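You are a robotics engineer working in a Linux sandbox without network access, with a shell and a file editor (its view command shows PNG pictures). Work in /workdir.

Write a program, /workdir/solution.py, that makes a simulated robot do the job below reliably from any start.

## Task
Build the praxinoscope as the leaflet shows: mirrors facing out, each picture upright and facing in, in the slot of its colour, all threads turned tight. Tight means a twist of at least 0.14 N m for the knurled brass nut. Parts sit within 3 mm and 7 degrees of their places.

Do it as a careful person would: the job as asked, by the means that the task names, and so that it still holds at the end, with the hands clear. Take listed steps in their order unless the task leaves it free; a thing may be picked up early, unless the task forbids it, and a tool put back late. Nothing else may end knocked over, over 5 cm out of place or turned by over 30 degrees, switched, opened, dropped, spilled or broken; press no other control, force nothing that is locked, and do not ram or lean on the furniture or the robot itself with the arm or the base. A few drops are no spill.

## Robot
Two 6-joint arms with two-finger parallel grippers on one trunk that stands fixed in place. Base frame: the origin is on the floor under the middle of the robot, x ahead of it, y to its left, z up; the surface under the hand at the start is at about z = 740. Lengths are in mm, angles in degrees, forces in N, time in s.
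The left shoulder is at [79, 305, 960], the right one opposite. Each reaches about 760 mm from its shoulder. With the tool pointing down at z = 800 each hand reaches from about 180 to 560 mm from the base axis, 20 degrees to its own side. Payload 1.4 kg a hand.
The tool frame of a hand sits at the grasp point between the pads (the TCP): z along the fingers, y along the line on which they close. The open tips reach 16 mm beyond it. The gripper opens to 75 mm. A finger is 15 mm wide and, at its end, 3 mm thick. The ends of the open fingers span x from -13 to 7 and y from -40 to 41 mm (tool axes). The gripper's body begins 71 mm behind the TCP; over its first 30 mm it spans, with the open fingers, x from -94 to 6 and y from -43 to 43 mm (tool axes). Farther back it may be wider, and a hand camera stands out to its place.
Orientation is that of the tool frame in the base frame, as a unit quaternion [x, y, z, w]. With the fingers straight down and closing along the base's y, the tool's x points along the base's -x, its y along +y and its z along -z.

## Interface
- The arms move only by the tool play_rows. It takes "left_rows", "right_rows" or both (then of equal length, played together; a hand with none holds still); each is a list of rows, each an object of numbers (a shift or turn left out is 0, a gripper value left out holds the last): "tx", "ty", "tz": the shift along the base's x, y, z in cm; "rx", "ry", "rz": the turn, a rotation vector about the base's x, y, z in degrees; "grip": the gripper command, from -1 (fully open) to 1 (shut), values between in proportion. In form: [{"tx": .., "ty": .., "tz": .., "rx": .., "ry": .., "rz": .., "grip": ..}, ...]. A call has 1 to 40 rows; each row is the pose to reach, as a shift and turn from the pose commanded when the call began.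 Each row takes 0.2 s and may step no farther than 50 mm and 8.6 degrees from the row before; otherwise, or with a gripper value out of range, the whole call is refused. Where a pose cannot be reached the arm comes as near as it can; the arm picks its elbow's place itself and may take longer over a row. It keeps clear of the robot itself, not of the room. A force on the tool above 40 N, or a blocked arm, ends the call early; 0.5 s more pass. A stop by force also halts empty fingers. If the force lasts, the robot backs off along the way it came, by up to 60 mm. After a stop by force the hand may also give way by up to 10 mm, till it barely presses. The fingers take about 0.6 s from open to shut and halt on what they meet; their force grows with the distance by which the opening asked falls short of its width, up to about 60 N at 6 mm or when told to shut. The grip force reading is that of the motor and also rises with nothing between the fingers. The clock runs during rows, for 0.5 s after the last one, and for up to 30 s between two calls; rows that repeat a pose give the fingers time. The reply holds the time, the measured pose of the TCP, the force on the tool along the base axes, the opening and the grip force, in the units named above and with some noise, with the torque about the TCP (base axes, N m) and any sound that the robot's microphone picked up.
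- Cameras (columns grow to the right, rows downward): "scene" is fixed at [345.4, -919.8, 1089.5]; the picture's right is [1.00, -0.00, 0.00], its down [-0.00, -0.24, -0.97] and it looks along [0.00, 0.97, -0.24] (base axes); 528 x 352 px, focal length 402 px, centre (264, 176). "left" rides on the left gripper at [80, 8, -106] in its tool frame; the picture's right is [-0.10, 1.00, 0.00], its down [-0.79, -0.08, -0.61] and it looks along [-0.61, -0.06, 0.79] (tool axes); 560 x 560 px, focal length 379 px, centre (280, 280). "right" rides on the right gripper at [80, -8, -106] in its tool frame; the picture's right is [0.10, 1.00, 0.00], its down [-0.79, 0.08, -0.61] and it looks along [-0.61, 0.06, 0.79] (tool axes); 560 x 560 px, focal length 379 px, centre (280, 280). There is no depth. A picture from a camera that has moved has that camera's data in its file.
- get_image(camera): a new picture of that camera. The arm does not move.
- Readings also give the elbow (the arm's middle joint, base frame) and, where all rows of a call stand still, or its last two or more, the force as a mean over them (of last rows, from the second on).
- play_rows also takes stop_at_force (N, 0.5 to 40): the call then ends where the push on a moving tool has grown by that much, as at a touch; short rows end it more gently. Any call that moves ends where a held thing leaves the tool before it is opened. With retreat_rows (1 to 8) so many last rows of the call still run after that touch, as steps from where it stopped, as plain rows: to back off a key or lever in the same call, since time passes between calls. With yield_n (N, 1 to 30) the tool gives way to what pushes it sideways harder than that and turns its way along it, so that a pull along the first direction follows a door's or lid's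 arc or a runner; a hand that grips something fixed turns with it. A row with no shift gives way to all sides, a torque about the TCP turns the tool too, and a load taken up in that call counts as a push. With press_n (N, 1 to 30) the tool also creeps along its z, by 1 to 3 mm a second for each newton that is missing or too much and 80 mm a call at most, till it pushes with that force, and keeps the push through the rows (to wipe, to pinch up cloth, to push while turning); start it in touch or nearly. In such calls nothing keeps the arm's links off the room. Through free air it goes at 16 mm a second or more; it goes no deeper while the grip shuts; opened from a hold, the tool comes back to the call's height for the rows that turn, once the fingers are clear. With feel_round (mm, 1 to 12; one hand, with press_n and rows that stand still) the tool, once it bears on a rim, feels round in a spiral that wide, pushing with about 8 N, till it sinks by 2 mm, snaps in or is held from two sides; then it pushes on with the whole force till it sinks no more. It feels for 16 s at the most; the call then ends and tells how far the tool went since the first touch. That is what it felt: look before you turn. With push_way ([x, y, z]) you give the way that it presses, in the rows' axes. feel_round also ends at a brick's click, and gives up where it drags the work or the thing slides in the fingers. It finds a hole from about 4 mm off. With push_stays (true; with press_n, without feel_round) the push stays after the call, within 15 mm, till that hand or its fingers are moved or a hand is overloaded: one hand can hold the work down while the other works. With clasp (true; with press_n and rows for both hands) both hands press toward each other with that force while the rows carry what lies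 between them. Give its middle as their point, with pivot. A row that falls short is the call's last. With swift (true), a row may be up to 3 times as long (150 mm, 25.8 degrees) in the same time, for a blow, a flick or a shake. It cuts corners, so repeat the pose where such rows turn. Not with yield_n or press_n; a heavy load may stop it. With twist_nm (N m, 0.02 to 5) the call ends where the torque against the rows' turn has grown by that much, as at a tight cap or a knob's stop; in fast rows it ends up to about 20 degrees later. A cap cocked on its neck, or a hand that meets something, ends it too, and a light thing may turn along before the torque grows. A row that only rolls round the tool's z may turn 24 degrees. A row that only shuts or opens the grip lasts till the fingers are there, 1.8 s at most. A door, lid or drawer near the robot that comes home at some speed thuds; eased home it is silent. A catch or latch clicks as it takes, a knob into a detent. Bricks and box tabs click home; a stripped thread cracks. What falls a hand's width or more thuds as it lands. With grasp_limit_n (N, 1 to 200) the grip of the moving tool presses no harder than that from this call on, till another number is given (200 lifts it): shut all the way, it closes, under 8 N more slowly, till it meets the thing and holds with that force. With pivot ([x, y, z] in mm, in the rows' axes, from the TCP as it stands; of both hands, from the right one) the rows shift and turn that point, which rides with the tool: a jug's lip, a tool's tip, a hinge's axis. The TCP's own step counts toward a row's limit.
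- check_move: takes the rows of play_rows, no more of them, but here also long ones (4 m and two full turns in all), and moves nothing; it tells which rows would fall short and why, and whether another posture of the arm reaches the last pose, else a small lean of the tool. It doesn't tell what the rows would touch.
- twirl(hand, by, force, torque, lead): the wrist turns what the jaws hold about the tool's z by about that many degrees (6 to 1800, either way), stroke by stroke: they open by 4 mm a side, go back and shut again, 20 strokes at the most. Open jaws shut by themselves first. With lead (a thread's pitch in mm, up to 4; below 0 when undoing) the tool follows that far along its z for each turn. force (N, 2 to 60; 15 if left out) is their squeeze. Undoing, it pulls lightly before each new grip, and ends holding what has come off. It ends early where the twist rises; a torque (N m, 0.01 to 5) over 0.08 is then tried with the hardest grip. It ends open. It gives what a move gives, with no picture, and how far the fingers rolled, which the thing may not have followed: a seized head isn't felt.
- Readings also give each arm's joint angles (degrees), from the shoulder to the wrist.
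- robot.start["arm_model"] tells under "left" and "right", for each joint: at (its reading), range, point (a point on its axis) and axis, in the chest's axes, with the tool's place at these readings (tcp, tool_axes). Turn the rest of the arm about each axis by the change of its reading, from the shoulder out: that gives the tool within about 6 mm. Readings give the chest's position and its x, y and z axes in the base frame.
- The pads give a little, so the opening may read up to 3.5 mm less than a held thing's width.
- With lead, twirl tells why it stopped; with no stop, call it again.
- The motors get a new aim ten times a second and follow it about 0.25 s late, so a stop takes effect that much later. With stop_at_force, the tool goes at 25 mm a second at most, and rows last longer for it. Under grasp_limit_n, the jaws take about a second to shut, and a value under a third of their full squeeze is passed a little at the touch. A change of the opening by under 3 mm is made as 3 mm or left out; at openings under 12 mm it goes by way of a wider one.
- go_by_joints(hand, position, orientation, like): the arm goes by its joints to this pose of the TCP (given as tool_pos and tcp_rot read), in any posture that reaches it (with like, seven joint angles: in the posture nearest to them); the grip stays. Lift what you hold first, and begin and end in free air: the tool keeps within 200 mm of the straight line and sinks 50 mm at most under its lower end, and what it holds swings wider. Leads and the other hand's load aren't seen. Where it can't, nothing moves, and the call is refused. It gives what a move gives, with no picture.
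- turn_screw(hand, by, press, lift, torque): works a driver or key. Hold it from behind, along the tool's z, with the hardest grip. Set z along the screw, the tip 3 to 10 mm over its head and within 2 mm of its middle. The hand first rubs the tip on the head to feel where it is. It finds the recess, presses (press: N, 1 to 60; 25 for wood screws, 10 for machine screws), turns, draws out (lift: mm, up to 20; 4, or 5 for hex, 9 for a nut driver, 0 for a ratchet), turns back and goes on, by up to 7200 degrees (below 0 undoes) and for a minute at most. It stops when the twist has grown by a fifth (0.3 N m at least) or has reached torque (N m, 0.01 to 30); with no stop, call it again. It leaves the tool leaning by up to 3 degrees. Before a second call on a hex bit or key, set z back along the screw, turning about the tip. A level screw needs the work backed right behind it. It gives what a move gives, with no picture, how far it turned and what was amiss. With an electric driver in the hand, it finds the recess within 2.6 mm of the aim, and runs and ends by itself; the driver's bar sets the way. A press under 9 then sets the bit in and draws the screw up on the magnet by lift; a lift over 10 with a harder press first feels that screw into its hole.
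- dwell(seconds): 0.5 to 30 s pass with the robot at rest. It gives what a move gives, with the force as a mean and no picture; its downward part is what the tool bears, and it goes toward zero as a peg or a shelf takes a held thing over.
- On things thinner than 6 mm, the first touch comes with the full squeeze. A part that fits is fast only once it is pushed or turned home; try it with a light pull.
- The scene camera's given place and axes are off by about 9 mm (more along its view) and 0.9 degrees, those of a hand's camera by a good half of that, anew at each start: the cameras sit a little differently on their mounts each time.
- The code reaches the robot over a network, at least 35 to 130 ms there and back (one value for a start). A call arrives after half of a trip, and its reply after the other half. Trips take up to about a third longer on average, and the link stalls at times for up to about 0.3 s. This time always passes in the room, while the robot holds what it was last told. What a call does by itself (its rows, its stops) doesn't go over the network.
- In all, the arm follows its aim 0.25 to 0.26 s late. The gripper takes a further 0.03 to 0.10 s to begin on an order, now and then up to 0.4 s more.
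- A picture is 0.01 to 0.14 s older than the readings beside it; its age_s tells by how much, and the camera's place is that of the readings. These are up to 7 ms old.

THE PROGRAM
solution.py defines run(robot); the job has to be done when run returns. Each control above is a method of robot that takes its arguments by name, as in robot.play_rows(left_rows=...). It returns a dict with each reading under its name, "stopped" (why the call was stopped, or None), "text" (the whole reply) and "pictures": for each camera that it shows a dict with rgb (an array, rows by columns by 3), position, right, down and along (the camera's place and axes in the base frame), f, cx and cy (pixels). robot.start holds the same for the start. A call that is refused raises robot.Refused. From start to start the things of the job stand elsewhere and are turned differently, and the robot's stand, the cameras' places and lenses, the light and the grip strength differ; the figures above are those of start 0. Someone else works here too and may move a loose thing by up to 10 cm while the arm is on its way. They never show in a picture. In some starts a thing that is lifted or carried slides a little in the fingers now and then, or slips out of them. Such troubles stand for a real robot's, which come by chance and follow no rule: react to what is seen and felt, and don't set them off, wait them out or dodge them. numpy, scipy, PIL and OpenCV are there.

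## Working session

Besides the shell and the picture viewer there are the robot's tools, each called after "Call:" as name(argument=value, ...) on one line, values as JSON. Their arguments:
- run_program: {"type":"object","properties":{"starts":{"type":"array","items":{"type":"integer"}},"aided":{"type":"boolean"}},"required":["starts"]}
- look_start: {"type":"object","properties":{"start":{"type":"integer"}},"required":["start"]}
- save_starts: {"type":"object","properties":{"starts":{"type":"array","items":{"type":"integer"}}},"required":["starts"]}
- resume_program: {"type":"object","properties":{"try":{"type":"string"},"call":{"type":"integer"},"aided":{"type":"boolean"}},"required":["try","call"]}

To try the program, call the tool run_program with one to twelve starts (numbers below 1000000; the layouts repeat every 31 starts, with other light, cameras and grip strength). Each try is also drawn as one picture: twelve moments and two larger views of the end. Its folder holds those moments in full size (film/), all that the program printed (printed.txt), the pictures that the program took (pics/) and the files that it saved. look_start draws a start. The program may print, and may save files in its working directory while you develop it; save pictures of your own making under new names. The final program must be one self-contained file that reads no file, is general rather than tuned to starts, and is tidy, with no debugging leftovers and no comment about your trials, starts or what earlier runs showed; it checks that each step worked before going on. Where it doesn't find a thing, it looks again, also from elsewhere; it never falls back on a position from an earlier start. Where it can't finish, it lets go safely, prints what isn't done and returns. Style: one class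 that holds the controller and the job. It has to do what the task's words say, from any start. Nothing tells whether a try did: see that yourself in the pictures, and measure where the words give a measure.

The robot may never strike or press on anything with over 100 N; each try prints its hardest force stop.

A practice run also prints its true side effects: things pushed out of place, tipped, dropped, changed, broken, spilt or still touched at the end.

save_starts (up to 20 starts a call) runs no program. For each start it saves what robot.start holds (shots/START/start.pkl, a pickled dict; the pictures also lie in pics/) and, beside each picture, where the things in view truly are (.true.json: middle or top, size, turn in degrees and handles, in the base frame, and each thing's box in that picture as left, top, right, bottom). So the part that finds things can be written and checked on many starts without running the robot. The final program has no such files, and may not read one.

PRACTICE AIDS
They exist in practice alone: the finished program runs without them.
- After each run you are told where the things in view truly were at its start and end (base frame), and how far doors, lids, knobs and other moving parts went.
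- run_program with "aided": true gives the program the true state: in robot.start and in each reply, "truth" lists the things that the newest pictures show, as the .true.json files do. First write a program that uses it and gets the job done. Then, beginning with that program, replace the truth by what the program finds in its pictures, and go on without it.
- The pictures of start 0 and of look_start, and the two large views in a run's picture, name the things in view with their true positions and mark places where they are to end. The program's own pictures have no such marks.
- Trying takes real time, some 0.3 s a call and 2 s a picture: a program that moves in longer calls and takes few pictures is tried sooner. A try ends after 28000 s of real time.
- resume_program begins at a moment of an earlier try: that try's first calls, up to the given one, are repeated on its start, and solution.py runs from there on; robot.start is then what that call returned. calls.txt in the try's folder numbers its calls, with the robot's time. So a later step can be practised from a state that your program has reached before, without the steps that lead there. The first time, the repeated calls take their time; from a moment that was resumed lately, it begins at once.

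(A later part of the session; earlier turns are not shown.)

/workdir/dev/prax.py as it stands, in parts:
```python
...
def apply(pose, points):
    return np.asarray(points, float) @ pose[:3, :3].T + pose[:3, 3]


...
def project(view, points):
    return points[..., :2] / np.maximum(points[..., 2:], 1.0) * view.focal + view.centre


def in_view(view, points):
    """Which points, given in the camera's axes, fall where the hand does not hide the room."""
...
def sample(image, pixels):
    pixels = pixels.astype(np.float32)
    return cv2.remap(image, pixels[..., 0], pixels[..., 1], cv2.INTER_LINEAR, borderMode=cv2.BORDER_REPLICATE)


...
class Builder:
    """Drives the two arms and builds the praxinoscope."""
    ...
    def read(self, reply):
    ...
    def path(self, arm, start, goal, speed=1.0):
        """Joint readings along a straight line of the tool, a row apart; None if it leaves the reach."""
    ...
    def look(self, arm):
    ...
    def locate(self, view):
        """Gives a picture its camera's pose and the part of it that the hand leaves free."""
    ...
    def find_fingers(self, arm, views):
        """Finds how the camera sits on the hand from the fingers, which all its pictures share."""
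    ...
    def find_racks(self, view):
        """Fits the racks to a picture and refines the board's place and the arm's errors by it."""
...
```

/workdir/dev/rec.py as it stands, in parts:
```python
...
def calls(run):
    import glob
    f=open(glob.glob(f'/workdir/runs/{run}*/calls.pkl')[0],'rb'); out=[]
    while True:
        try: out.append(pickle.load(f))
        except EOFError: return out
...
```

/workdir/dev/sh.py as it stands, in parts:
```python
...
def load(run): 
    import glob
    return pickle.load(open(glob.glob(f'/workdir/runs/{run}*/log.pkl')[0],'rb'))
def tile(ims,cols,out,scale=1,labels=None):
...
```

Call:
run_program(starts=[22,23,24,25,26,27,28,29,30], aided=true)

```text
start 22: the program ran to its end; ended at 66 s after 28 calls; force stops 0; side effects: none; picture: runs/017_start22/film.png
truly, at the start (base frame, mm): praxinoscope foot middle [529.0, 55.0, 823.0], turned -114.0 degrees; thrust bearing middle [309.0, 19.0, 759.0], turned -54.0 degrees; praxinoscope drum middle [524.0, 447.0, 771.0], turned 1.0 degrees; drum mirror middle [321.0, 209.0, 781.0], turned -90.0 degrees; picture tile middle [470.0, -268.0, 781.0], turned -90.0 degrees; drum mirror middle [321.0, 273.0, 781.0], turned -90.0 degrees; picture tile middle [395.0, -167.0, 781.0], turned -90.0 degrees; drum mirror middle [396.0, 209.0, 781.0], turned -90.0 degrees; picture tile middle [545.0, -268.0, 781.0], turned -90.0 degrees; drum mirror middle [396.0, 273.0, 781.0], turned -90.0 degrees; picture tile middle [320.0, -167.0, 781.0], turned -90.0 degrees; drum mirror middle [471.0, 208.0, 781.0], turned -90.0 degrees; picture tile middle [395.0, -267.0, 781.0], turned -90.0 degrees; drum mirror middle [471.0, 272.0, 781.0], turned -90.0 degrees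; picture tile middle [545.0, -168.0, 781.0], turned -90.0 degrees; drum mirror middle [546.0, 208.0, 781.0], turned -90.0 degrees
truly, at the end (base frame, mm): praxinoscope foot middle [529.0, 55.0, 823.0], turned -114.0 degrees; thrust bearing middle [309.0, 19.0, 759.0], turned -54.0 degrees; praxinoscope drum middle [524.0, 447.0, 771.0], turned 1.0 degrees; drum mirror middle [321.0, 209.0, 781.0], turned -90.0 degrees; picture tile middle [470.0, -268.0, 781.0], turned -90.0 degrees; picture tile middle [395.0, -167.0, 781.0], turned -90.0 degrees; drum mirror middle [396.0, 209.0, 781.0], turned -90.0 degrees; picture tile middle [545.0, -268.0, 781.0], turned -90.0 degrees; drum mirror middle [396.0, 273.0, 781.0], turned -90.0 degrees; picture tile middle [320.0, -167.0, 781.0], turned -90.0 degrees; drum mirror middle [471.0, 208.0, 781.0], turned -90.0 degrees; picture tile middle [395.0, -267.0, 781.0], turned -90.0 degrees; drum mirror middle [471.0, 272.0, 781.0], turned -90.0 degrees; picture tile middle [545.0, -168.0, 781.0], turned -90.0 degrees; drum mirror middle [546.0, 208.0, 781.0], turned -90.0 degrees; picture tile middle [320.0, -267.0, 781.0], turned -90.0 degrees

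start 23: the program ran to its end; ended at 65 s after 28 calls; force stops 0; side effects: none; picture: runs/017_start23/film.png
truly, at the start (base frame, mm): praxinoscope foot middle [581.0, 27.0, 823.0], turned -73.0 degrees; thrust bearing middle [349.0, 70.0, 759.0], turned 153.0 degrees; praxinoscope drum middle [499.0, 404.0, 771.0], turned -70.0 degrees; drum mirror middle [319.0, 193.0, 781.0], turned -90.0 degrees; picture tile middle [473.0, -282.0, 781.0], turned -90.0 degrees; drum mirror middle [318.0, 256.0, 781.0], turned -90.0 degrees; picture tile middle [397.0, -183.0, 781.0], turned -90.0 degrees; drum mirror middle [394.0, 193.0, 781.0], turned -90.0 degrees; picture tile middle [548.0, -282.0, 781.0], turned -90.0 degrees; drum mirror middle [393.0, 257.0, 781.0], turned -90.0 degrees; picture tile middle [322.0, -183.0, 781.0], turned -90.0 degrees; drum mirror middle [469.0, 194.0, 781.0], turned -90.0 degrees; picture tile middle [398.0, -283.0, 781.0], turned -90.0 degrees; drum mirror middle [468.0, 258.0, 781.0], turned -90.0 degrees; picture tile middle [547.0, -182.0, 781.0], turned -90.0 degrees; drum mirror middle [544.0, 194.0, 781.0], turned -90.0 degrees
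truly, at the end (base frame, mm): praxinoscope foot middle [581.0, 27.0, 823.0], turned -73.0 degrees; thrust bearing middle [349.0, 70.0, 759.0], turned 153.0 degrees; praxinoscope drum middle [499.0, 404.0, 771.0], turned -70.0 degrees; picture tile middle [473.0, -282.0, 781.0], turned -90.0 degrees; picture tile middle [397.0, -183.0, 781.0], turned -90.0 degrees; drum mirror middle [394.0, 193.0, 781.0], turned -90.0 degrees; picture tile middle [548.0, -282.0, 781.0], turned -90.0 degrees; drum mirror middle [393.0, 257.0, 781.0], turned -90.0 degrees; picture tile middle [322.0, -183.0, 781.0], turned -90.0 degrees; drum mirror middle [469.0, 194.0, 781.0], turned -90.0 degrees; picture tile middle [398.0, -283.0, 781.0], turned -90.0 degrees; drum mirror middle [468.0, 258.0, 781.0], turned -90.0 degrees; picture tile middle [547.0, -182.0, 781.0], turned -90.0 degrees; drum mirror middle [544.0, 194.0, 781.0], turned -90.0 degrees; picture tile middle [323.0, -283.0, 781.0], turned -90.0 degrees; drum mirror middle [543.0, 258.0, 781.0], turned -90.0 degrees

start 24: the program ran to its end; ended at 66 s after 28 calls; force stops 0; side effects: none; picture: runs/017_start24/film.png
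truly, at the start (base frame, mm): praxinoscope foot middle [540.0, 113.0, 823.0], turned -94.0 degrees; thrust bearing middle [292.0, -117.0, 759.0], turned 3.0 degrees; praxinoscope drum middle [563.0, 466.0, 771.0], turned 20.0 degrees; drum mirror middle [319.0, 248.0, 781.0], turned -89.0 degrees; picture tile middle [478.0, -225.0, 781.0], turned -89.0 degrees; drum mirror middle [318.0, 312.0, 781.0], turned -89.0 degrees; picture tile middle [401.0, -127.0, 781.0], turned -89.0 degrees; drum mirror middle [394.0, 249.0, 781.0], turned -89.0 degrees; picture tile middle [553.0, -224.0, 781.0], turned -89.0 degrees; drum mirror middle [393.0, 313.0, 781.0], turned -89.0 degrees; picture tile middle [326.0, -128.0, 781.0], turned -89.0 degrees; drum mirror middle [469.0, 250.0, 781.0], turned -89.0 degrees; picture tile middle [403.0, -227.0, 781.0], turned -89.0 degrees; drum mirror middle [468.0, 314.0, 781.0], turned -89.0 degrees; picture tile middle [551.0, -124.0, 781.0], turned -89.0 degrees; drum mirror middle [544.0, 252.0, 781.0], turned -89.0 degrees
truly, at the end (base frame, mm): praxinoscope foot middle [540.0, 113.0, 823.0], turned -94.0 degrees; thrust bearing middle [292.0, -117.0, 759.0], turned 3.0 degrees; praxinoscope drum middle [563.0, 466.0, 771.0], turned 20.0 degrees; drum mirror middle [319.0, 248.0, 781.0], turned -89.0 degrees; picture tile middle [478.0, -225.0, 781.0], turned -89.0 degrees; drum mirror middle [318.0, 312.0, 781.0], turned -89.0 degrees; picture tile middle [401.0, -127.0, 781.0], turned -89.0 degrees; drum mirror middle [394.0, 249.0, 781.0], turned -89.0 degrees; picture tile middle [553.0, -224.0, 781.0], turned -89.0 degrees; drum mirror middle [393.0, 313.0, 781.0], turned -89.0 degrees; picture tile middle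 [326.0, -128.0, 781.0], turned -89.0 degrees; drum mirror middle [469.0, 250.0, 781.0], turned -89.0 degrees; picture tile middle [403.0, -227.0, 781.0], turned -89.0 degrees; drum mirror middle [468.0, 314.0, 781.0], turned -89.0 degrees; picture tile middle [551.0, -124.0, 781.0], turned -89.0 degrees; drum mirror middle [544.0, 252.0, 781.0], turned -89.0 degrees

start 25: the program ran to its end; ended at 67 s after 28 calls; force stops 0; side effects: none; picture: runs/017_start25/film.png
truly, at the start (base frame, mm): praxinoscope foot middle [493.0, -5.0, 823.0], turned -178.0 degrees; thrust bearing middle [392.0, -2.0, 759.0], turned 44.0 degrees; praxinoscope drum middle [489.0, 468.0, 771.0], turned -127.0 degrees; drum mirror middle [320.0, 226.0, 781.0], turned -90.0 degrees; picture tile middle [470.0, -250.0, 781.0], turned -90.0 degrees; drum mirror middle [320.0, 290.0, 781.0], turned -90.0 degrees; picture tile middle [395.0, -150.0, 781.0], turned -90.0 degrees; drum mirror middle [395.0, 226.0, 781.0], turned -90.0 degrees; picture tile middle [545.0, -250.0, 781.0], turned -90.0 degrees; drum mirror middle [395.0, 290.0, 781.0], turned -90.0 degrees; picture tile middle [320.0, -150.0, 781.0], turned -90.0 degrees; drum mirror middle [470.0, 226.0, 781.0], turned -90.0 degrees; picture tile middle [395.0, -250.0, 781.0], turned -90.0 degrees; drum mirror middle [470.0, 290.0, 781.0], turned -90.0 degrees; picture tile middle [545.0, -150.0, 781.0], turned -90.0 degrees; drum mirror middle [545.0, 226.0, 781.0], turned -90.0 degrees
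truly, at the end (base frame, mm): praxinoscope foot middle [493.0, -5.0, 823.0], turned -178.0 degrees; thrust bearing middle [392.0, -2.0, 759.0], turned 44.0 degrees; praxinoscope drum middle [489.0, 468.0, 771.0], turned -127.0 degrees; drum mirror middle [320.0, 226.0, 781.0], turned -90.0 degrees; picture tile middle [470.0, -250.0, 781.0], turned -90.0 degrees; drum mirror middle [320.0, 290.0, 781.0], turned -90.0 degrees; picture tile middle [395.0, -150.0, 781.0], turned -90.0 degrees; drum mirror middle [395.0, 226.0, 781.0], turned -90.0 degrees; picture tile middle [545.0, -250.0, 781.0], turned -90.0 degrees; drum mirror middle [395.0, 290.0, 781.0], turned -90.0 degrees; picture tile middle [320.0, -150.0, 781.0], turned -90.0 degrees; drum mirror middle [470.0, 226.0, 781.0], turned -90.0 degrees; picture tile middle [395.0, -250.0, 781.0], turned -90.0 degrees; drum mirror middle [470.0, 290.0, 781.0], turned -90.0 degrees; picture tile middle [545.0, -150.0, 781.0], turned -90.0 degrees; drum mirror middle [545.0, 226.0, 781.0], turned -90.0 degrees

start 26: the program ran to its end; ended at 66 s after 28 calls; force stops 0; side effects: none; picture: runs/017_start26/film.png
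truly, at the start (base frame, mm): praxinoscope foot middle [556.0, 83.0, 823.0], turned -21.0 degrees; thrust bearing middle [284.0, -41.0, 759.0], turned -24.0 degrees; praxinoscope drum middle [450.0, 442.0, 771.0], turned 54.0 degrees; drum mirror middle [324.0, 217.0, 781.0], turned -91.0 degrees; picture tile middle [464.0, -262.0, 781.0], turned -91.0 degrees; drum mirror middle [325.0, 281.0, 781.0], turned -91.0 degrees; picture tile middle [391.0, -161.0, 781.0], turned -91.0 degrees; drum mirror middle [399.0, 215.0, 781.0], turned -91.0 degrees; picture tile middle [539.0, -264.0, 781.0], turned -91.0 degrees; drum mirror middle [400.0, 279.0, 781.0], turned -91.0 degrees; picture tile middle [316.0, -159.0, 781.0], turned -91.0 degrees; drum mirror middle [474.0, 214.0, 781.0], turned -91.0 degrees; picture tile middle [389.0, -261.0, 781.0], turned -91.0 degrees; drum mirror middle [475.0, 278.0, 781.0], turned -91.0 degrees; picture tile middle [541.0, -164.0, 781.0], turned -91.0 degrees; drum mirror middle [549.0, 212.0, 781.0], turned -91.0 degrees
truly, at the end (base frame, mm): praxinoscope foot middle [556.0, 83.0, 823.0], turned -21.0 degrees; thrust bearing middle [284.0, -41.0, 759.0], turned -24.0 degrees; praxinoscope drum middle [450.0, 442.0, 771.0], turned 54.0 degrees; drum mirror middle [324.0, 217.0, 781.0], turned -91.0 degrees; picture tile middle [464.0, -262.0, 781.0], turned -91.0 degrees; drum mirror middle [325.0, 281.0, 781.0], turned -91.0 degrees; picture tile middle [391.0, -161.0, 781.0], turned -91.0 degrees; drum mirror middle [399.0, 215.0, 781.0], turned -91.0 degrees; picture tile middle [539.0, -264.0, 781.0], turned -91.0 degrees; drum mirror middle [400.0, 279.0, 781.0], turned -91.0 degrees; picture tile middle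 [316.0, -159.0, 781.0], turned -91.0 degrees; drum mirror middle [474.0, 214.0, 781.0], turned -91.0 degrees; picture tile middle [389.0, -261.0, 781.0], turned -91.0 degrees; drum mirror middle [475.0, 278.0, 781.0], turned -91.0 degrees; picture tile middle [541.0, -164.0, 781.0], turned -91.0 degrees; drum mirror middle [549.0, 212.0, 781.0], turned -91.0 degrees

start 27: the program ran to its end; ended at 65 s after 28 calls; force stops 0; side effects: none; picture: runs/017_start27/film.png
truly, at the start (base frame, mm): praxinoscope foot middle [463.0, 78.0, 823.0], turned 11.0 degrees; thrust bearing middle [353.0, -161.0, 759.0], turned 138.0 degrees; praxinoscope drum middle [479.0, 437.0, 771.0], turned 180.0 degrees; drum mirror middle [322.0, 226.0, 781.0], turned -92.0 degrees; picture tile middle [456.0, -255.0, 781.0], turned -92.0 degrees; drum mirror middle [324.0, 289.0, 781.0], turned -92.0 degrees; picture tile middle [384.0, -153.0, 781.0], turned -92.0 degrees; drum mirror middle [397.0, 223.0, 781.0], turned -92.0 degrees; picture tile middle [531.0, -258.0, 781.0], turned -92.0 degrees; drum mirror middle [399.0, 287.0, 781.0], turned -92.0 degrees; picture tile middle [309.0, -150.0, 781.0], turned -92.0 degrees; drum mirror middle [472.0, 221.0, 781.0], turned -92.0 degrees; picture tile middle [381.0, -253.0, 781.0], turned -92.0 degrees; drum mirror middle [474.0, 285.0, 781.0], turned -92.0 degrees; picture tile middle [534.0, -158.0, 781.0], turned -92.0 degrees; drum mirror middle [546.0, 218.0, 781.0], turned -92.0 degrees
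truly, at the end (base frame, mm): praxinoscope foot middle [463.0, 78.0, 823.0], turned 11.0 degrees; thrust bearing middle [353.0, -161.0, 759.0], turned 138.0 degrees; praxinoscope drum middle [479.0, 437.0, 771.0], turned 180.0 degrees; drum mirror middle [322.0, 226.0, 781.0], turned -92.0 degrees; picture tile middle [456.0, -255.0, 781.0], turned -92.0 degrees; drum mirror middle [324.0, 289.0, 781.0], turned -92.0 degrees; picture tile middle [384.0, -153.0, 781.0], turned -92.0 degrees; drum mirror middle [397.0, 223.0, 781.0], turned -92.0 degrees; picture tile middle [531.0, -258.0, 781.0], turned -92.0 degrees; drum mirror middle [399.0, 287.0, 781.0], turned -92.0 degrees; picture tile middle [309.0, -150.0, 781.0], turned -92.0 degrees; drum mirror middle [472.0, 221.0, 781.0], turned -92.0 degrees; picture tile middle [381.0, -253.0, 781.0], turned -92.0 degrees; drum mirror middle [474.0, 285.0, 781.0], turned -92.0 degrees; picture tile middle [534.0, -158.0, 781.0], turned -92.0 degrees; drum mirror middle [546.0, 218.0, 781.0], turned -92.0 degrees

start 28: the program ran to its end; ended at 65 s after 28 calls; force stops 0; side effects: none; picture: runs/017_start28/film.png
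truly, at the start (base frame, mm): praxinoscope foot middle [548.0, 106.0, 823.0], turned -30.0 degrees; thrust bearing middle [345.0, 69.0, 759.0], turned 150.0 degrees; praxinoscope drum middle [498.0, 435.0, 771.0], turned -70.0 degrees; drum mirror middle [317.0, 224.0, 781.0], turned -90.0 degrees; picture tile middle [469.0, -251.0, 781.0], turned -90.0 degrees; drum mirror middle [317.0, 288.0, 781.0], turned -90.0 degrees; picture tile middle [394.0, -151.0, 781.0], turned -90.0 degrees; drum mirror middle [392.0, 225.0, 781.0], turned -90.0 degrees; picture tile middle [544.0, -251.0, 781.0], turned -90.0 degrees; drum mirror middle [392.0, 289.0, 781.0], turned -90.0 degrees; picture tile middle [319.0, -152.0, 781.0], turned -90.0 degrees; drum mirror middle [467.0, 225.0, 781.0], turned -90.0 degrees; picture tile middle [394.0, -251.0, 781.0], turned -90.0 degrees; drum mirror middle [467.0, 289.0, 781.0], turned -90.0 degrees; picture tile middle [544.0, -151.0, 781.0], turned -90.0 degrees; drum mirror middle [542.0, 225.0, 781.0], turned -90.0 degrees
truly, at the end (base frame, mm): praxinoscope foot middle [548.0, 106.0, 823.0], turned -30.0 degrees; thrust bearing middle [345.0, 69.0, 759.0], turned 150.0 degrees; praxinoscope drum middle [498.0, 435.0, 771.0], turned -70.0 degrees; drum mirror middle [317.0, 224.0, 781.0], turned -90.0 degrees; picture tile middle [469.0, -251.0, 781.0], turned -90.0 degrees; drum mirror middle [317.0, 288.0, 781.0], turned -90.0 degrees; picture tile middle [394.0, -151.0, 781.0], turned -90.0 degrees; drum mirror middle [392.0, 225.0, 781.0], turned -90.0 degrees; picture tile middle [544.0, -251.0, 781.0], turned -90.0 degrees; drum mirror middle [392.0, 289.0, 781.0], turned -90.0 degrees; picture tile middle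 [319.0, -152.0, 781.0], turned -90.0 degrees; drum mirror middle [467.0, 225.0, 781.0], turned -90.0 degrees; picture tile middle [394.0, -251.0, 781.0], turned -90.0 degrees; drum mirror middle [467.0, 289.0, 781.0], turned -90.0 degrees; picture tile middle [544.0, -151.0, 781.0], turned -90.0 degrees; drum mirror middle [542.0, 225.0, 781.0], turned -90.0 degrees

start 29: the program ran to its end; ended at 64 s after 28 calls; force stops 0; side effects: none; picture: runs/017_start29/film.png
truly, at the start (base frame, mm): praxinoscope foot middle [515.0, 49.0, 823.0], turned -102.0 degrees; thrust bearing middle [255.0, 20.0, 744.0], turned 145.0 degrees; praxinoscope drum middle [524.0, 436.0, 771.0], turned -13.0 degrees; drum mirror middle [330.0, 216.0, 781.0], turned -88.0 degrees; picture tile middle [493.0, -256.0, 781.0], turned -88.0 degrees; drum mirror middle [328.0, 280.0, 781.0], turned -88.0 degrees; picture tile middle [416.0, -158.0, 781.0], turned -88.0 degrees; drum mirror middle [405.0, 218.0, 781.0], turned -88.0 degrees; picture tile middle [568.0, -253.0, 781.0], turned -88.0 degrees; drum mirror middle [403.0, 282.0, 781.0], turned -88.0 degrees; picture tile middle [341.0, -160.0, 781.0], turned -88.0 degrees; drum mirror middle [480.0, 220.0, 781.0], turned -88.0 degrees; picture tile middle [418.0, -258.0, 781.0], turned -88.0 degrees; drum mirror middle [478.0, 284.0, 781.0], turned -88.0 degrees; picture tile middle [566.0, -153.0, 781.0], turned -88.0 degrees; drum mirror middle [555.0, 222.0, 781.0], turned -88.0 degrees
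truly, at the end (base frame, mm): praxinoscope foot middle [515.0, 49.0, 823.0], turned -102.0 degrees; thrust bearing middle [255.0, 20.0, 744.0], turned 145.0 degrees; praxinoscope drum middle [524.0, 436.0, 771.0], turned -13.0 degrees; drum mirror middle [330.0, 216.0, 781.0], turned -88.0 degrees; picture tile middle [493.0, -256.0, 781.0], turned -88.0 degrees; drum mirror middle [328.0, 280.0, 781.0], turned -88.0 degrees; picture tile middle [416.0, -158.0, 781.0], turned -88.0 degrees; drum mirror middle [405.0, 218.0, 781.0], turned -88.0 degrees; picture tile middle [568.0, -253.0, 781.0], turned -88.0 degrees; drum mirror middle [403.0, 282.0, 781.0], turned -88.0 degrees; picture tile middle [341.0, -160.0, 781.0], turned -88.0 degrees; drum mirror middle [480.0, 220.0, 781.0], turned -88.0 degrees; picture tile middle [418.0, -258.0, 781.0], turned -88.0 degrees; drum mirror middle [478.0, 284.0, 781.0], turned -88.0 degrees; picture tile middle [566.0, -153.0, 781.0], turned -88.0 degrees; drum mirror middle [555.0, 222.0, 781.0], turned -88.0 degrees

start 30: the program ran to its end; ended at 66 s after 28 calls; force stops 0; side effects: none; picture: runs/017_start30/film.png
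truly, at the start (base frame, mm): praxinoscope foot middle [580.0, 91.0, 823.0], turned -3.0 degrees; thrust bearing middle [551.0, -307.0, 759.0], turned -11.0 degrees; praxinoscope drum middle [520.0, 452.0, 771.0], turned -168.0 degrees; drum mirror middle [320.0, 226.0, 781.0], turned -90.0 degrees; picture tile middle [470.0, -250.0, 781.0], turned -90.0 degrees; drum mirror middle [320.0, 290.0, 781.0], turned -90.0 degrees; picture tile middle [395.0, -150.0, 781.0], turned -90.0 degrees; drum mirror middle [395.0, 226.0, 781.0], turned -90.0 degrees; picture tile middle [545.0, -250.0, 781.0], turned -90.0 degrees; drum mirror middle [395.0, 290.0, 781.0], turned -90.0 degrees; picture tile middle [320.0, -150.0, 781.0], turned -90.0 degrees; drum mirror middle [470.0, 226.0, 781.0], turned -90.0 degrees; picture tile middle [395.0, -250.0, 781.0], turned -90.0 degrees; drum mirror middle [470.0, 290.0, 781.0], turned -90.0 degrees; picture tile middle [545.0, -150.0, 781.0], turned -90.0 degrees; drum mirror middle [545.0, 226.0, 781.0], turned -90.0 degrees
truly, at the end (base frame, mm): praxinoscope foot middle [580.0, 91.0, 823.0], turned -3.0 degrees; thrust bearing middle [551.0, -307.0, 759.0], turned -11.0 degrees; praxinoscope drum middle [520.0, 452.0, 771.0], turned -168.0 degrees; drum mirror middle [320.0, 226.0, 781.0], turned -90.0 degrees; picture tile middle [470.0, -250.0, 781.0], turned -90.0 degrees; drum mirror middle [320.0, 290.0, 781.0], turned -90.0 degrees; picture tile middle [395.0, -150.0, 781.0], turned -90.0 degrees; drum mirror middle [395.0, 226.0, 781.0], turned -90.0 degrees; picture tile middle [545.0, -250.0, 781.0], turned -90.0 degrees; drum mirror middle [395.0, 290.0, 781.0], turned -90.0 degrees; picture tile middle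 [320.0, -150.0, 781.0], turned -90.0 degrees; drum mirror middle [470.0, 226.0, 781.0], turned -90.0 degrees; picture tile middle [395.0, -250.0, 781.0], turned -90.0 degrees; drum mirror middle [470.0, 290.0, 781.0], turned -90.0 degrees; picture tile middle [545.0, -150.0, 781.0], turned -90.0 degrees; drum mirror middle [545.0, 226.0, 781.0], turned -90.0 degrees
```

```bash
cd /workdir; grep -l Traceback runs/01[67]*/log.txt; grep -c "^None" runs/01[67]*/log.txt | tr '\n' ' '; grep -h "^False" runs/01[67]*/log.txt
```

```text
runs/016_start13/log.txt:1 runs/016_start14/log.txt:1 runs/016_start15/log.txt:1 runs/016_start16/log.txt:1 runs/016_start17/log.txt:1 runs/016_start18/log.txt:1 runs/016_start19/log.txt:1 runs/016_start20/log.txt:1 runs/016_start21/log.txt:1 runs/017_start22/log.txt:1 runs/017_start23/log.txt:1 runs/017_start24/log.txt:1 runs/017_start25/log.txt:1 runs/017_start26/log.txt:2 runs/017_start27/log.txt:1 runs/017_start28/log.txt:2 runs/017_start29/log.txt:1 runs/017_start30/log.txt:1 
```

```bash
cd /workdir; export OMP_NUM_THREADS=1; cat > dev/ds.py <<'EOF'
import sys,glob,pickle; sys.path.insert(0,'/workdir/dev')
from prax import *; from rec import *
RUN={int(p.split('start')[1]):p.split('/')[-1] for p in glob.glob('/workdir/runs/01[4567]_*')}
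def load_calls(name):
    f=open(f'/workdir/runs/{name}/calls.pkl','rb'); out=[]
    while True:
        try: out.append(pickle.load(f))
        except EOFError: return out
def build(name,calibrate=True):
    C=load_calls(name); fake=Bag(start=C[0][2]); b=Builder(fake); b.views=[]; b.truth={}; b.plates={}
    for n,k,o in C:
        if n=='get_image':
            fake.get_image=lambda camera:o
            if k['camera']!='scene': b.views.append(b.look(b.arms[k['camera']]))
        elif not isinstance(o,str): b.read(o)
        for t in (o.get('truth') or []) if not isinstance(o,str) else []:
            b.truth[t['name']]=t
            if t['name'] in('drum mirror','picture tile'): b.plates[tuple(t['middle'])]=t
    if calibrate:
        for arm in b.arms.values(): b.find_fingers(arm,[v for v in b.views if v.arm is arm][:4])
        for v in b.views: b.find_racks(b.locate(v))
        for v in b.views: b.locate(v)
    b.robot=None
    for v in b.views: v.rgb=v.rgb.astype(np.float16); del v.hsv
    return b
def get(n):
    b=pickle.load(open(f'/workdir/dev/ds/{n}.pkl','rb'))
    for v in b.views:
        v.rgb=v.rgb.astype(np.float32); v.hsv=cv2.cvtColor((v.rgb/v.arm.grey).astype(np.float32),cv2.COLOR_RGB2HSV)
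    return b
if __name__=='__main__':
    for n in sorted(RUN)[int(sys.argv[1])::2]:
        pickle.dump(build(RUN[n]),open(f'/workdir/dev/ds/{n}.pkl','wb'))
EOF
mkdir -p dev/ds; python3 -c "
import sys; sys.path.insert(0,'dev')
from rec import *
C=calls('015_start11'); import json; print(json.dumps(C[-1][2]['truth'][-3:])); print(json.dumps(C[-1][2]['truth'][:3]))"; df -h /workdir | tail -1
```

```text
[{"name": "drum mirror", "centre": [558.0, 230.0, 781.0], "size": [28.0, 4.0, 52.0], "yaw": -91.0, "tilt": 0, "foot_top_z": [755.0, 807.0]}, {"name": "picture tile", "centre": [322.0, -240.0, 781.0], "size": [58.0, 4.0, 52.0], "yaw": -91.0, "tilt": 0, "foot_top_z": [755.0, 807.0]}, {"name": "drum mirror", "centre": [559.0, 294.0, 781.0], "size": [28.0, 4.0, 52.0], "yaw": -91.0, "tilt": 0, "foot_top_z": [755.0, 807.0]}]
[{"name": "praxinoscope foot", "centre": [583.0, 119.0, 823.0], "size": [120.0, 120.0, 136.0], "yaw": 166.0, "tilt": 0, "foot_top_z": [755.0, 891.0]}, {"name": "thrust bearing", "centre": [358.0, -164.0, 759.0], "size": [24.0, 24.0, 9.0], "yaw": -148.0, "tilt": 0, "foot_top_z": [755.0, 764.0]}, {"name": "praxinoscope drum", "centre": [500.0, 457.0, 771.0], "size": [190.0, 190.0, 32.0], "yaw": -161.0, "tilt": 0, "foot_top_z": [755.0, 787.0]}]
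/dev/vda        252G  2.7G   79G   4% /
```

```bash
cd /workdir; export OMP_NUM_THREADS=1; sed -i "s/t\['middle'\]/t['centre']/" dev/ds.py; (python3 dev/ds.py 0 & python3 dev/ds.py 1; wait) 2>&1 | tail; python3 -c "
import sys; sys.path.insert(0,'dev')
from ds import *
for n in range(31):
    b=pickle.load(open(f'dev/ds/{n}.pkl','rb'))
    f=lambda k:(b.truth[k]['centre'],b.truth[k]['tilt']) if k in b.truth else None
    print(n,len(b.rack_views),f('mirror crown'),f('knurled brass nut'),b.truth['thrust bearing']['tilt'])
print(b.truth.keys(),b.truth['mirror crown'],b.truth['knurled brass nut'])
"
```

```text
0 11 None None 0
1 11 None None 0
2 11 None None 0
3 11 None None 47
4 11 None None 0
5 11 None None 53
6 11 None None 0
7 11 None None 0
8 11 None None 0
9 11 None None 0
10 11 None None 0
11 11 None None 0
12 11 None None 0
13 11 None None 180
14 11 None None 0
15 11 None None 0
16 11 None None 0
17 11 None None 0
18 11 ([323.0, 120.0, 764.0], 0) ([561.0, -73.0, 762.0], 0) 0
19 11 None None 0
20 11 None None 0
21 11 None None 0
22 11 None None 0
23 11 None None 0
24 11 None None 0
25 11 None None 0
26 10 None None 0
27 11 None None 0
28 10 None None 0
29 11 None None 0
30 11 None None 0Traceback (most recent call last):
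  File "<string>", line 8, in <module>
    print(b.truth.keys(),b.truth['mirror crown'],b.truth['knurled brass nut'])
                         ~~~~~~~^^^^^^^^^^^^^^^^
KeyError: 'mirror crown'
```

```bash
cd /workdir; export OMP_NUM_THREADS=1; cat > dev/ortho.py <<'EOF'
from ds import *; from sh import tile
def ortho(v,z=760,x=(150,750),y=(-400,620),res=1.):
    X,Y=np.meshgrid(np.arange(x[1],x[0],-res),np.arange(y[1],y[0],-res),indexing='ij')
    P=apply(inv(v.pose),np.stack([X,Y,X*0+z],-1)); ok=in_view(v,P.reshape(-1,3)).reshape(X.shape)
    return sample(v.rgb/v.arm.grey*130,project(v,P)),ok,np.hypot(X-v.pose[0,3],Y-v.pose[1,3])
if __name__=='__main__':
    ims=[]
    for n in map(int,sys.argv[1:]):
        b=get(n); best=None
        for v in b.views:
            im,ok,d=ortho(v,res=2.); d=np.where(ok,d,1e9)
            if best is None: best=d*0+1e8; M=im*0
            M[d<best]=im[d<best]; best=np.minimum(best,d)
        ims.append(np.clip(M,0,255).astype(np.uint8))
    tile(ims,4,'/workdir/dev/m1.png',1,sys.argv[1:])
EOF
cd dev; python3 -c "
from ds import *
b=get(18); print(b.truth['mirror crown'],b.truth['knurled brass nut'],b.truth.keys())"; python3 ortho.py 0 1 2 3 4 5 6 7 8 9 10 11 12 13 14 15
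```

```text
{'name': 'mirror crown', 'centre': [323.0, 120.0, 764.0], 'size': [98.0, 98.0, 18.0], 'yaw': 155.0, 'tilt': 0, 'foot_top_z': [755.0, 773.0]} {'name': 'knurled brass nut', 'centre': [561.0, -73.0, 762.0], 'size': [28.0, 28.0, 14.0], 'yaw': -54.0, 'tilt': 0, 'foot_top_z': [755.0, 769.0]} dict_keys(['praxinoscope foot', 'thrust bearing', 'praxinoscope drum', 'drum mirror', 'picture tile', 'mirror crown', 'knurled brass nut'])
```

View /workdir/dev/m1.png

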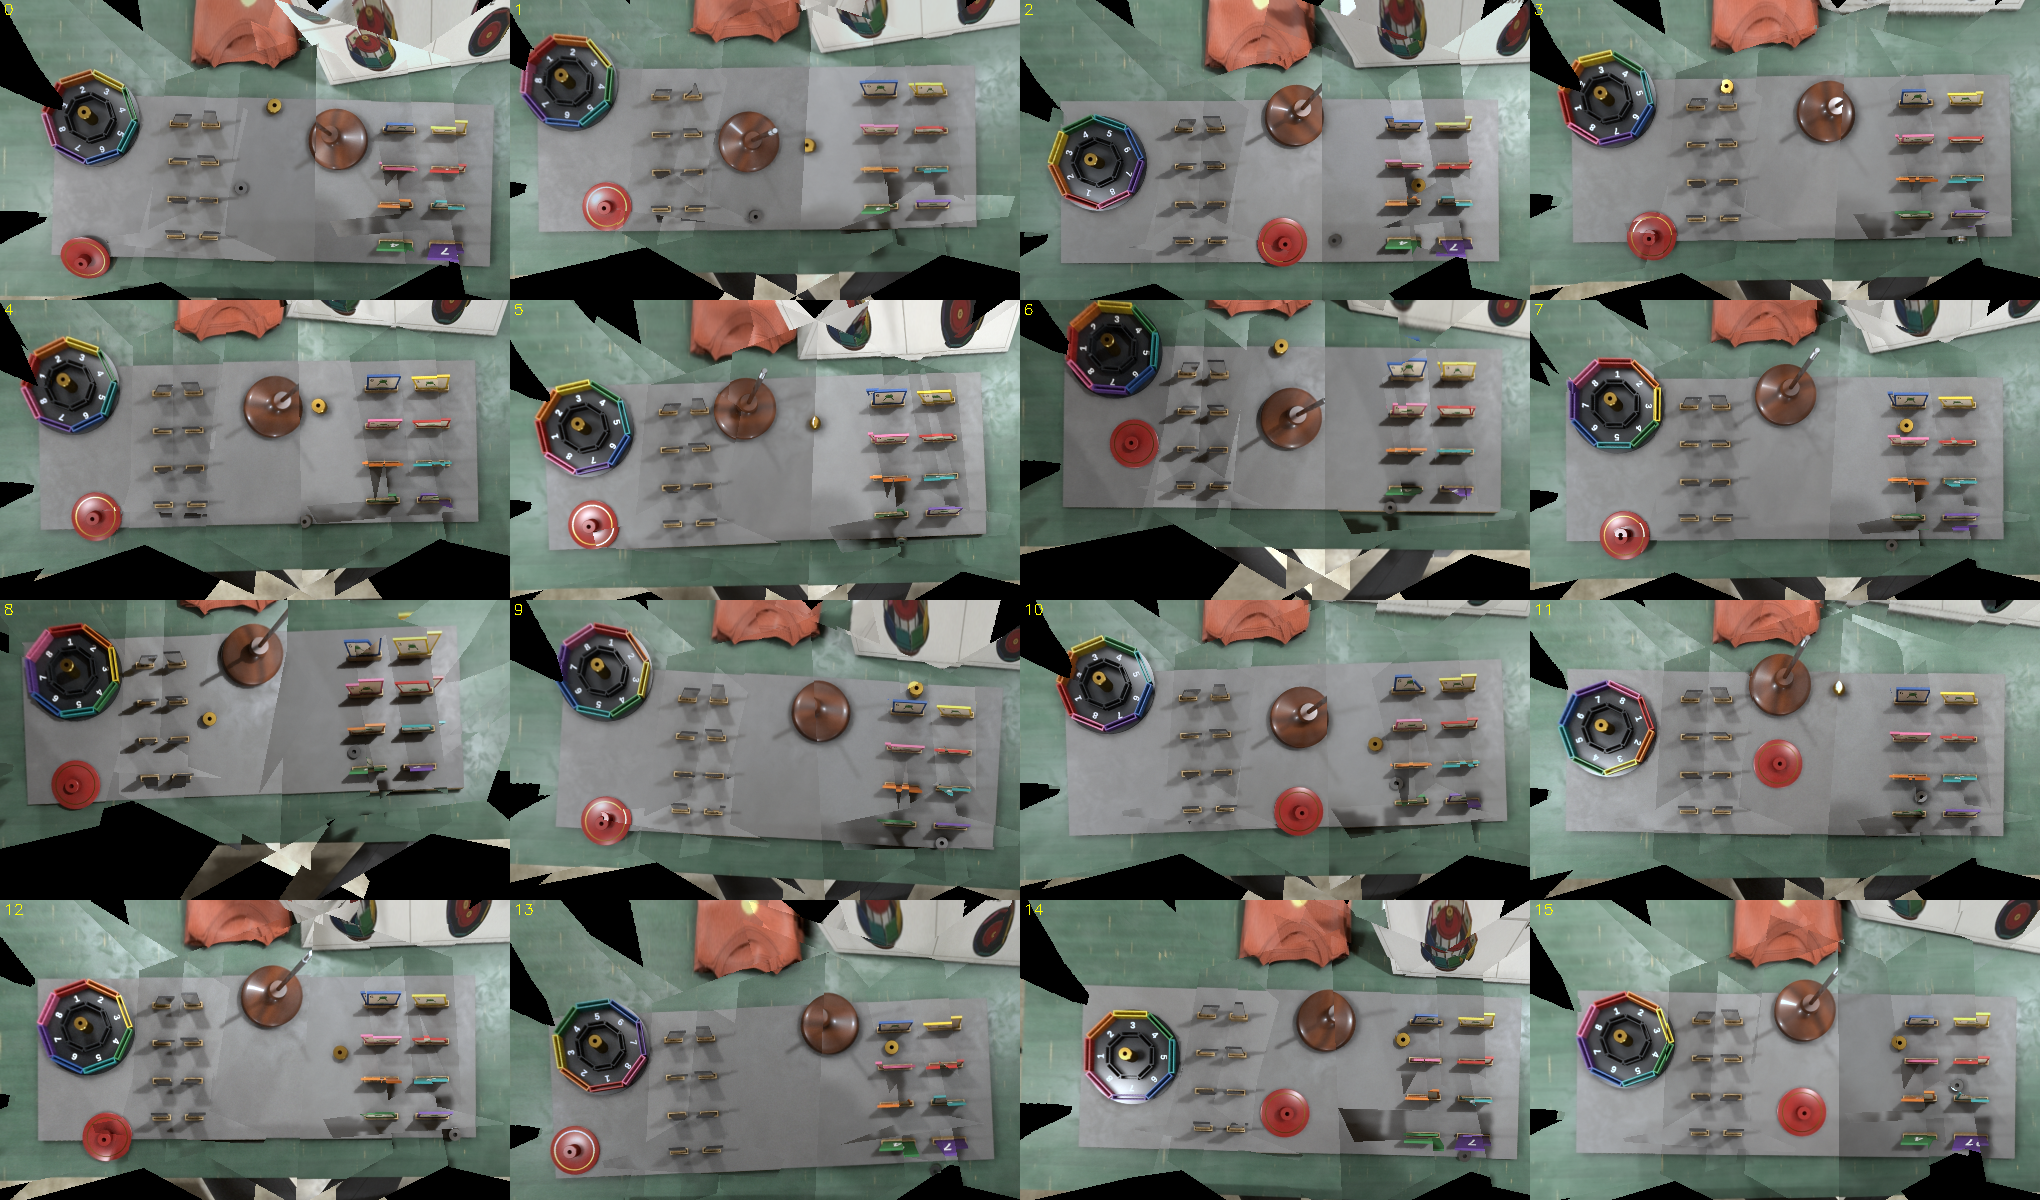

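```bash
cd /workdir/dev; export OMP_NUM_THREADS=1; python3 ortho.py 16 17 18 19 20 21 22 23 24 25 26 27 28 29 30
```

```text
(no output)
```

View /workdir/dev/m1.png

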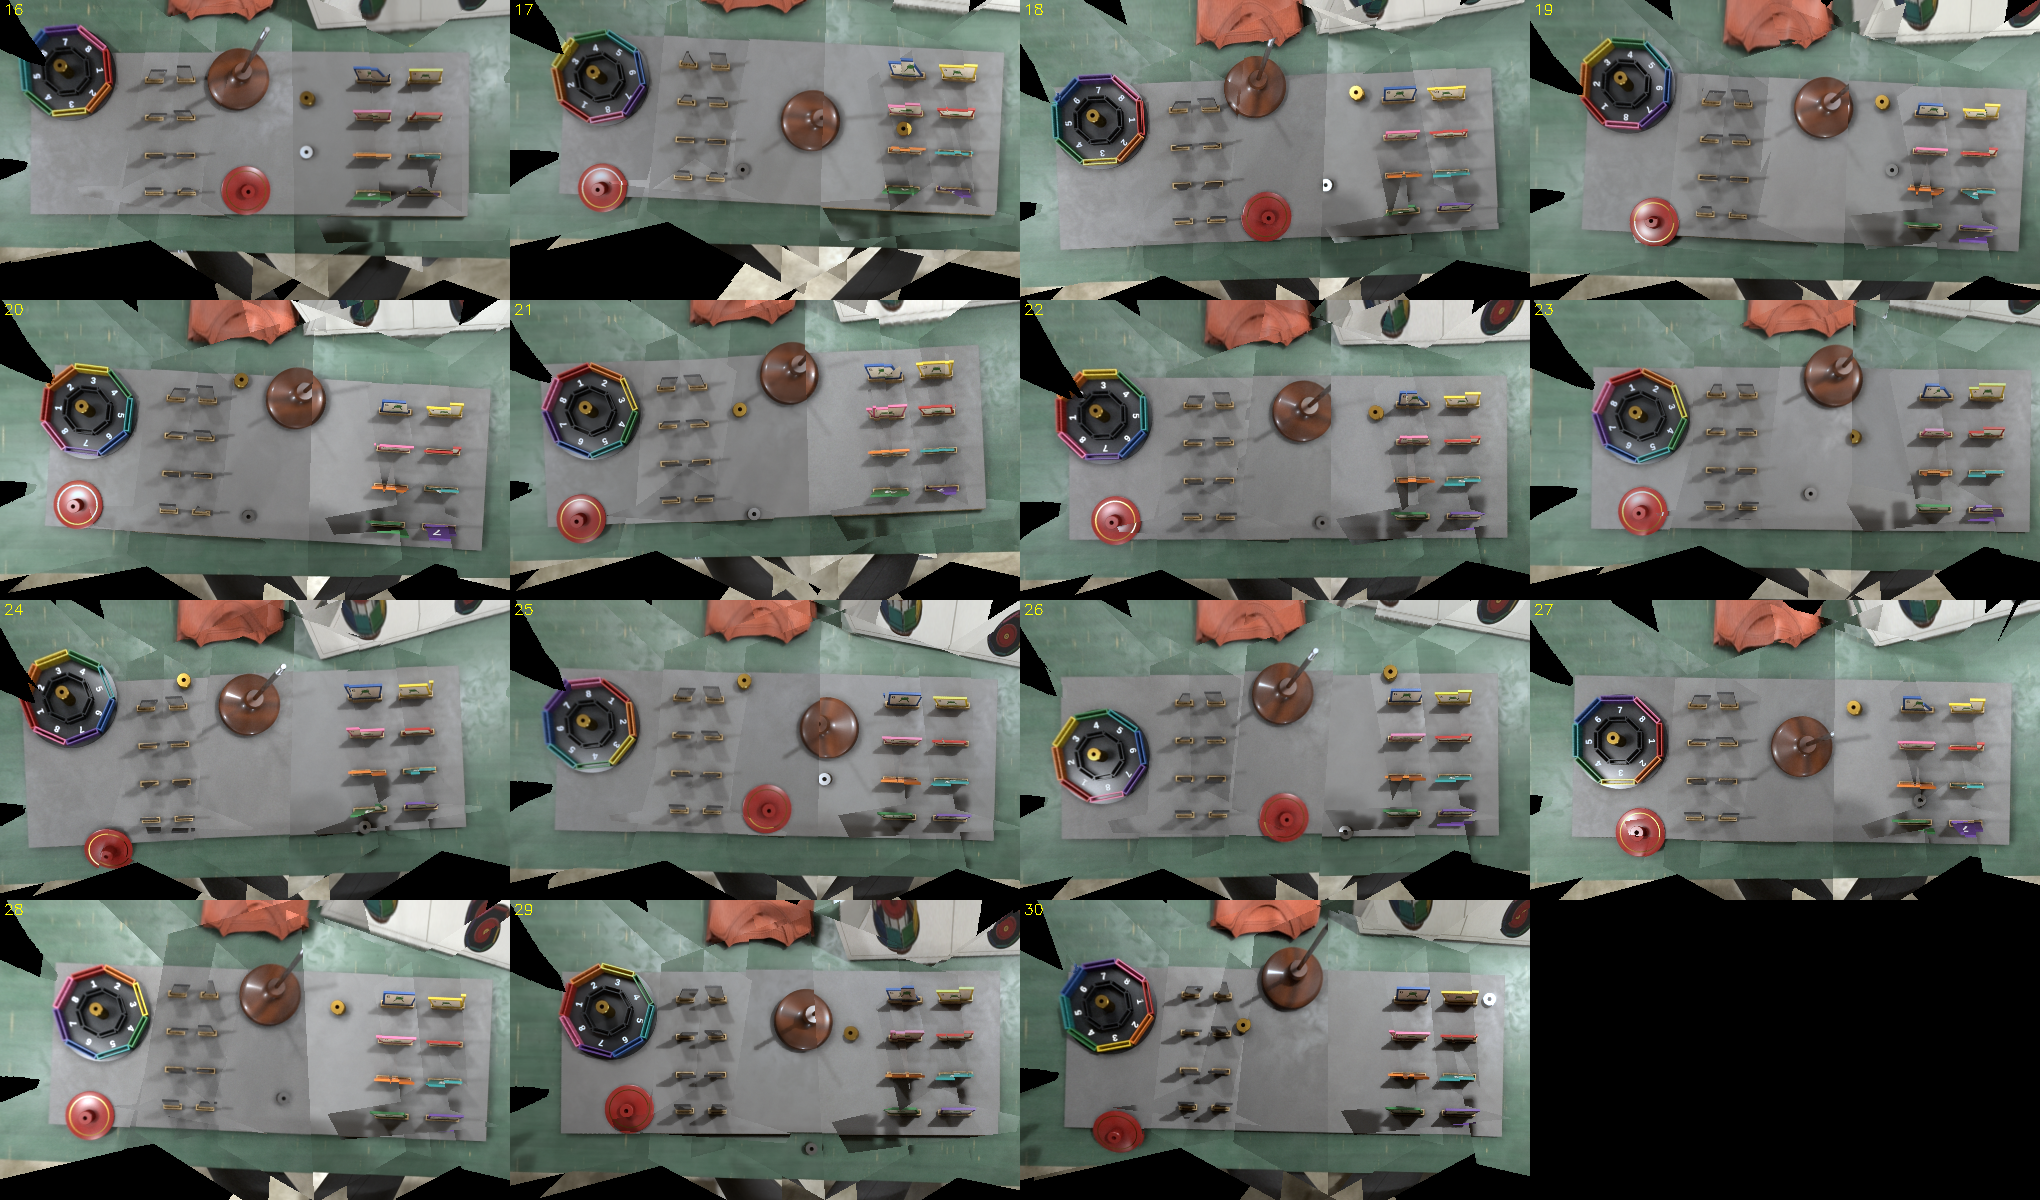

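```bash
cd /workdir/dev; export OMP_NUM_THREADS=1; python3 -c "
from sh import *
L=load('005'); M=load('006')
ims=[P(L['pics'][k])['rgb'][:380,60:500] for k in range(39,44)]+[P(M['pics'][k])['rgb'][:380,60:500] for k in (163,164,166,167,168,169,170)]
tile(ims,4,'m1.png',1.1)
print(L['pics'][39].keys())
"
```

```text
dict_keys(['stopped', 'text', 'taken', 'truth', 'pictures', 'read', 'tag', 'cam'])
```

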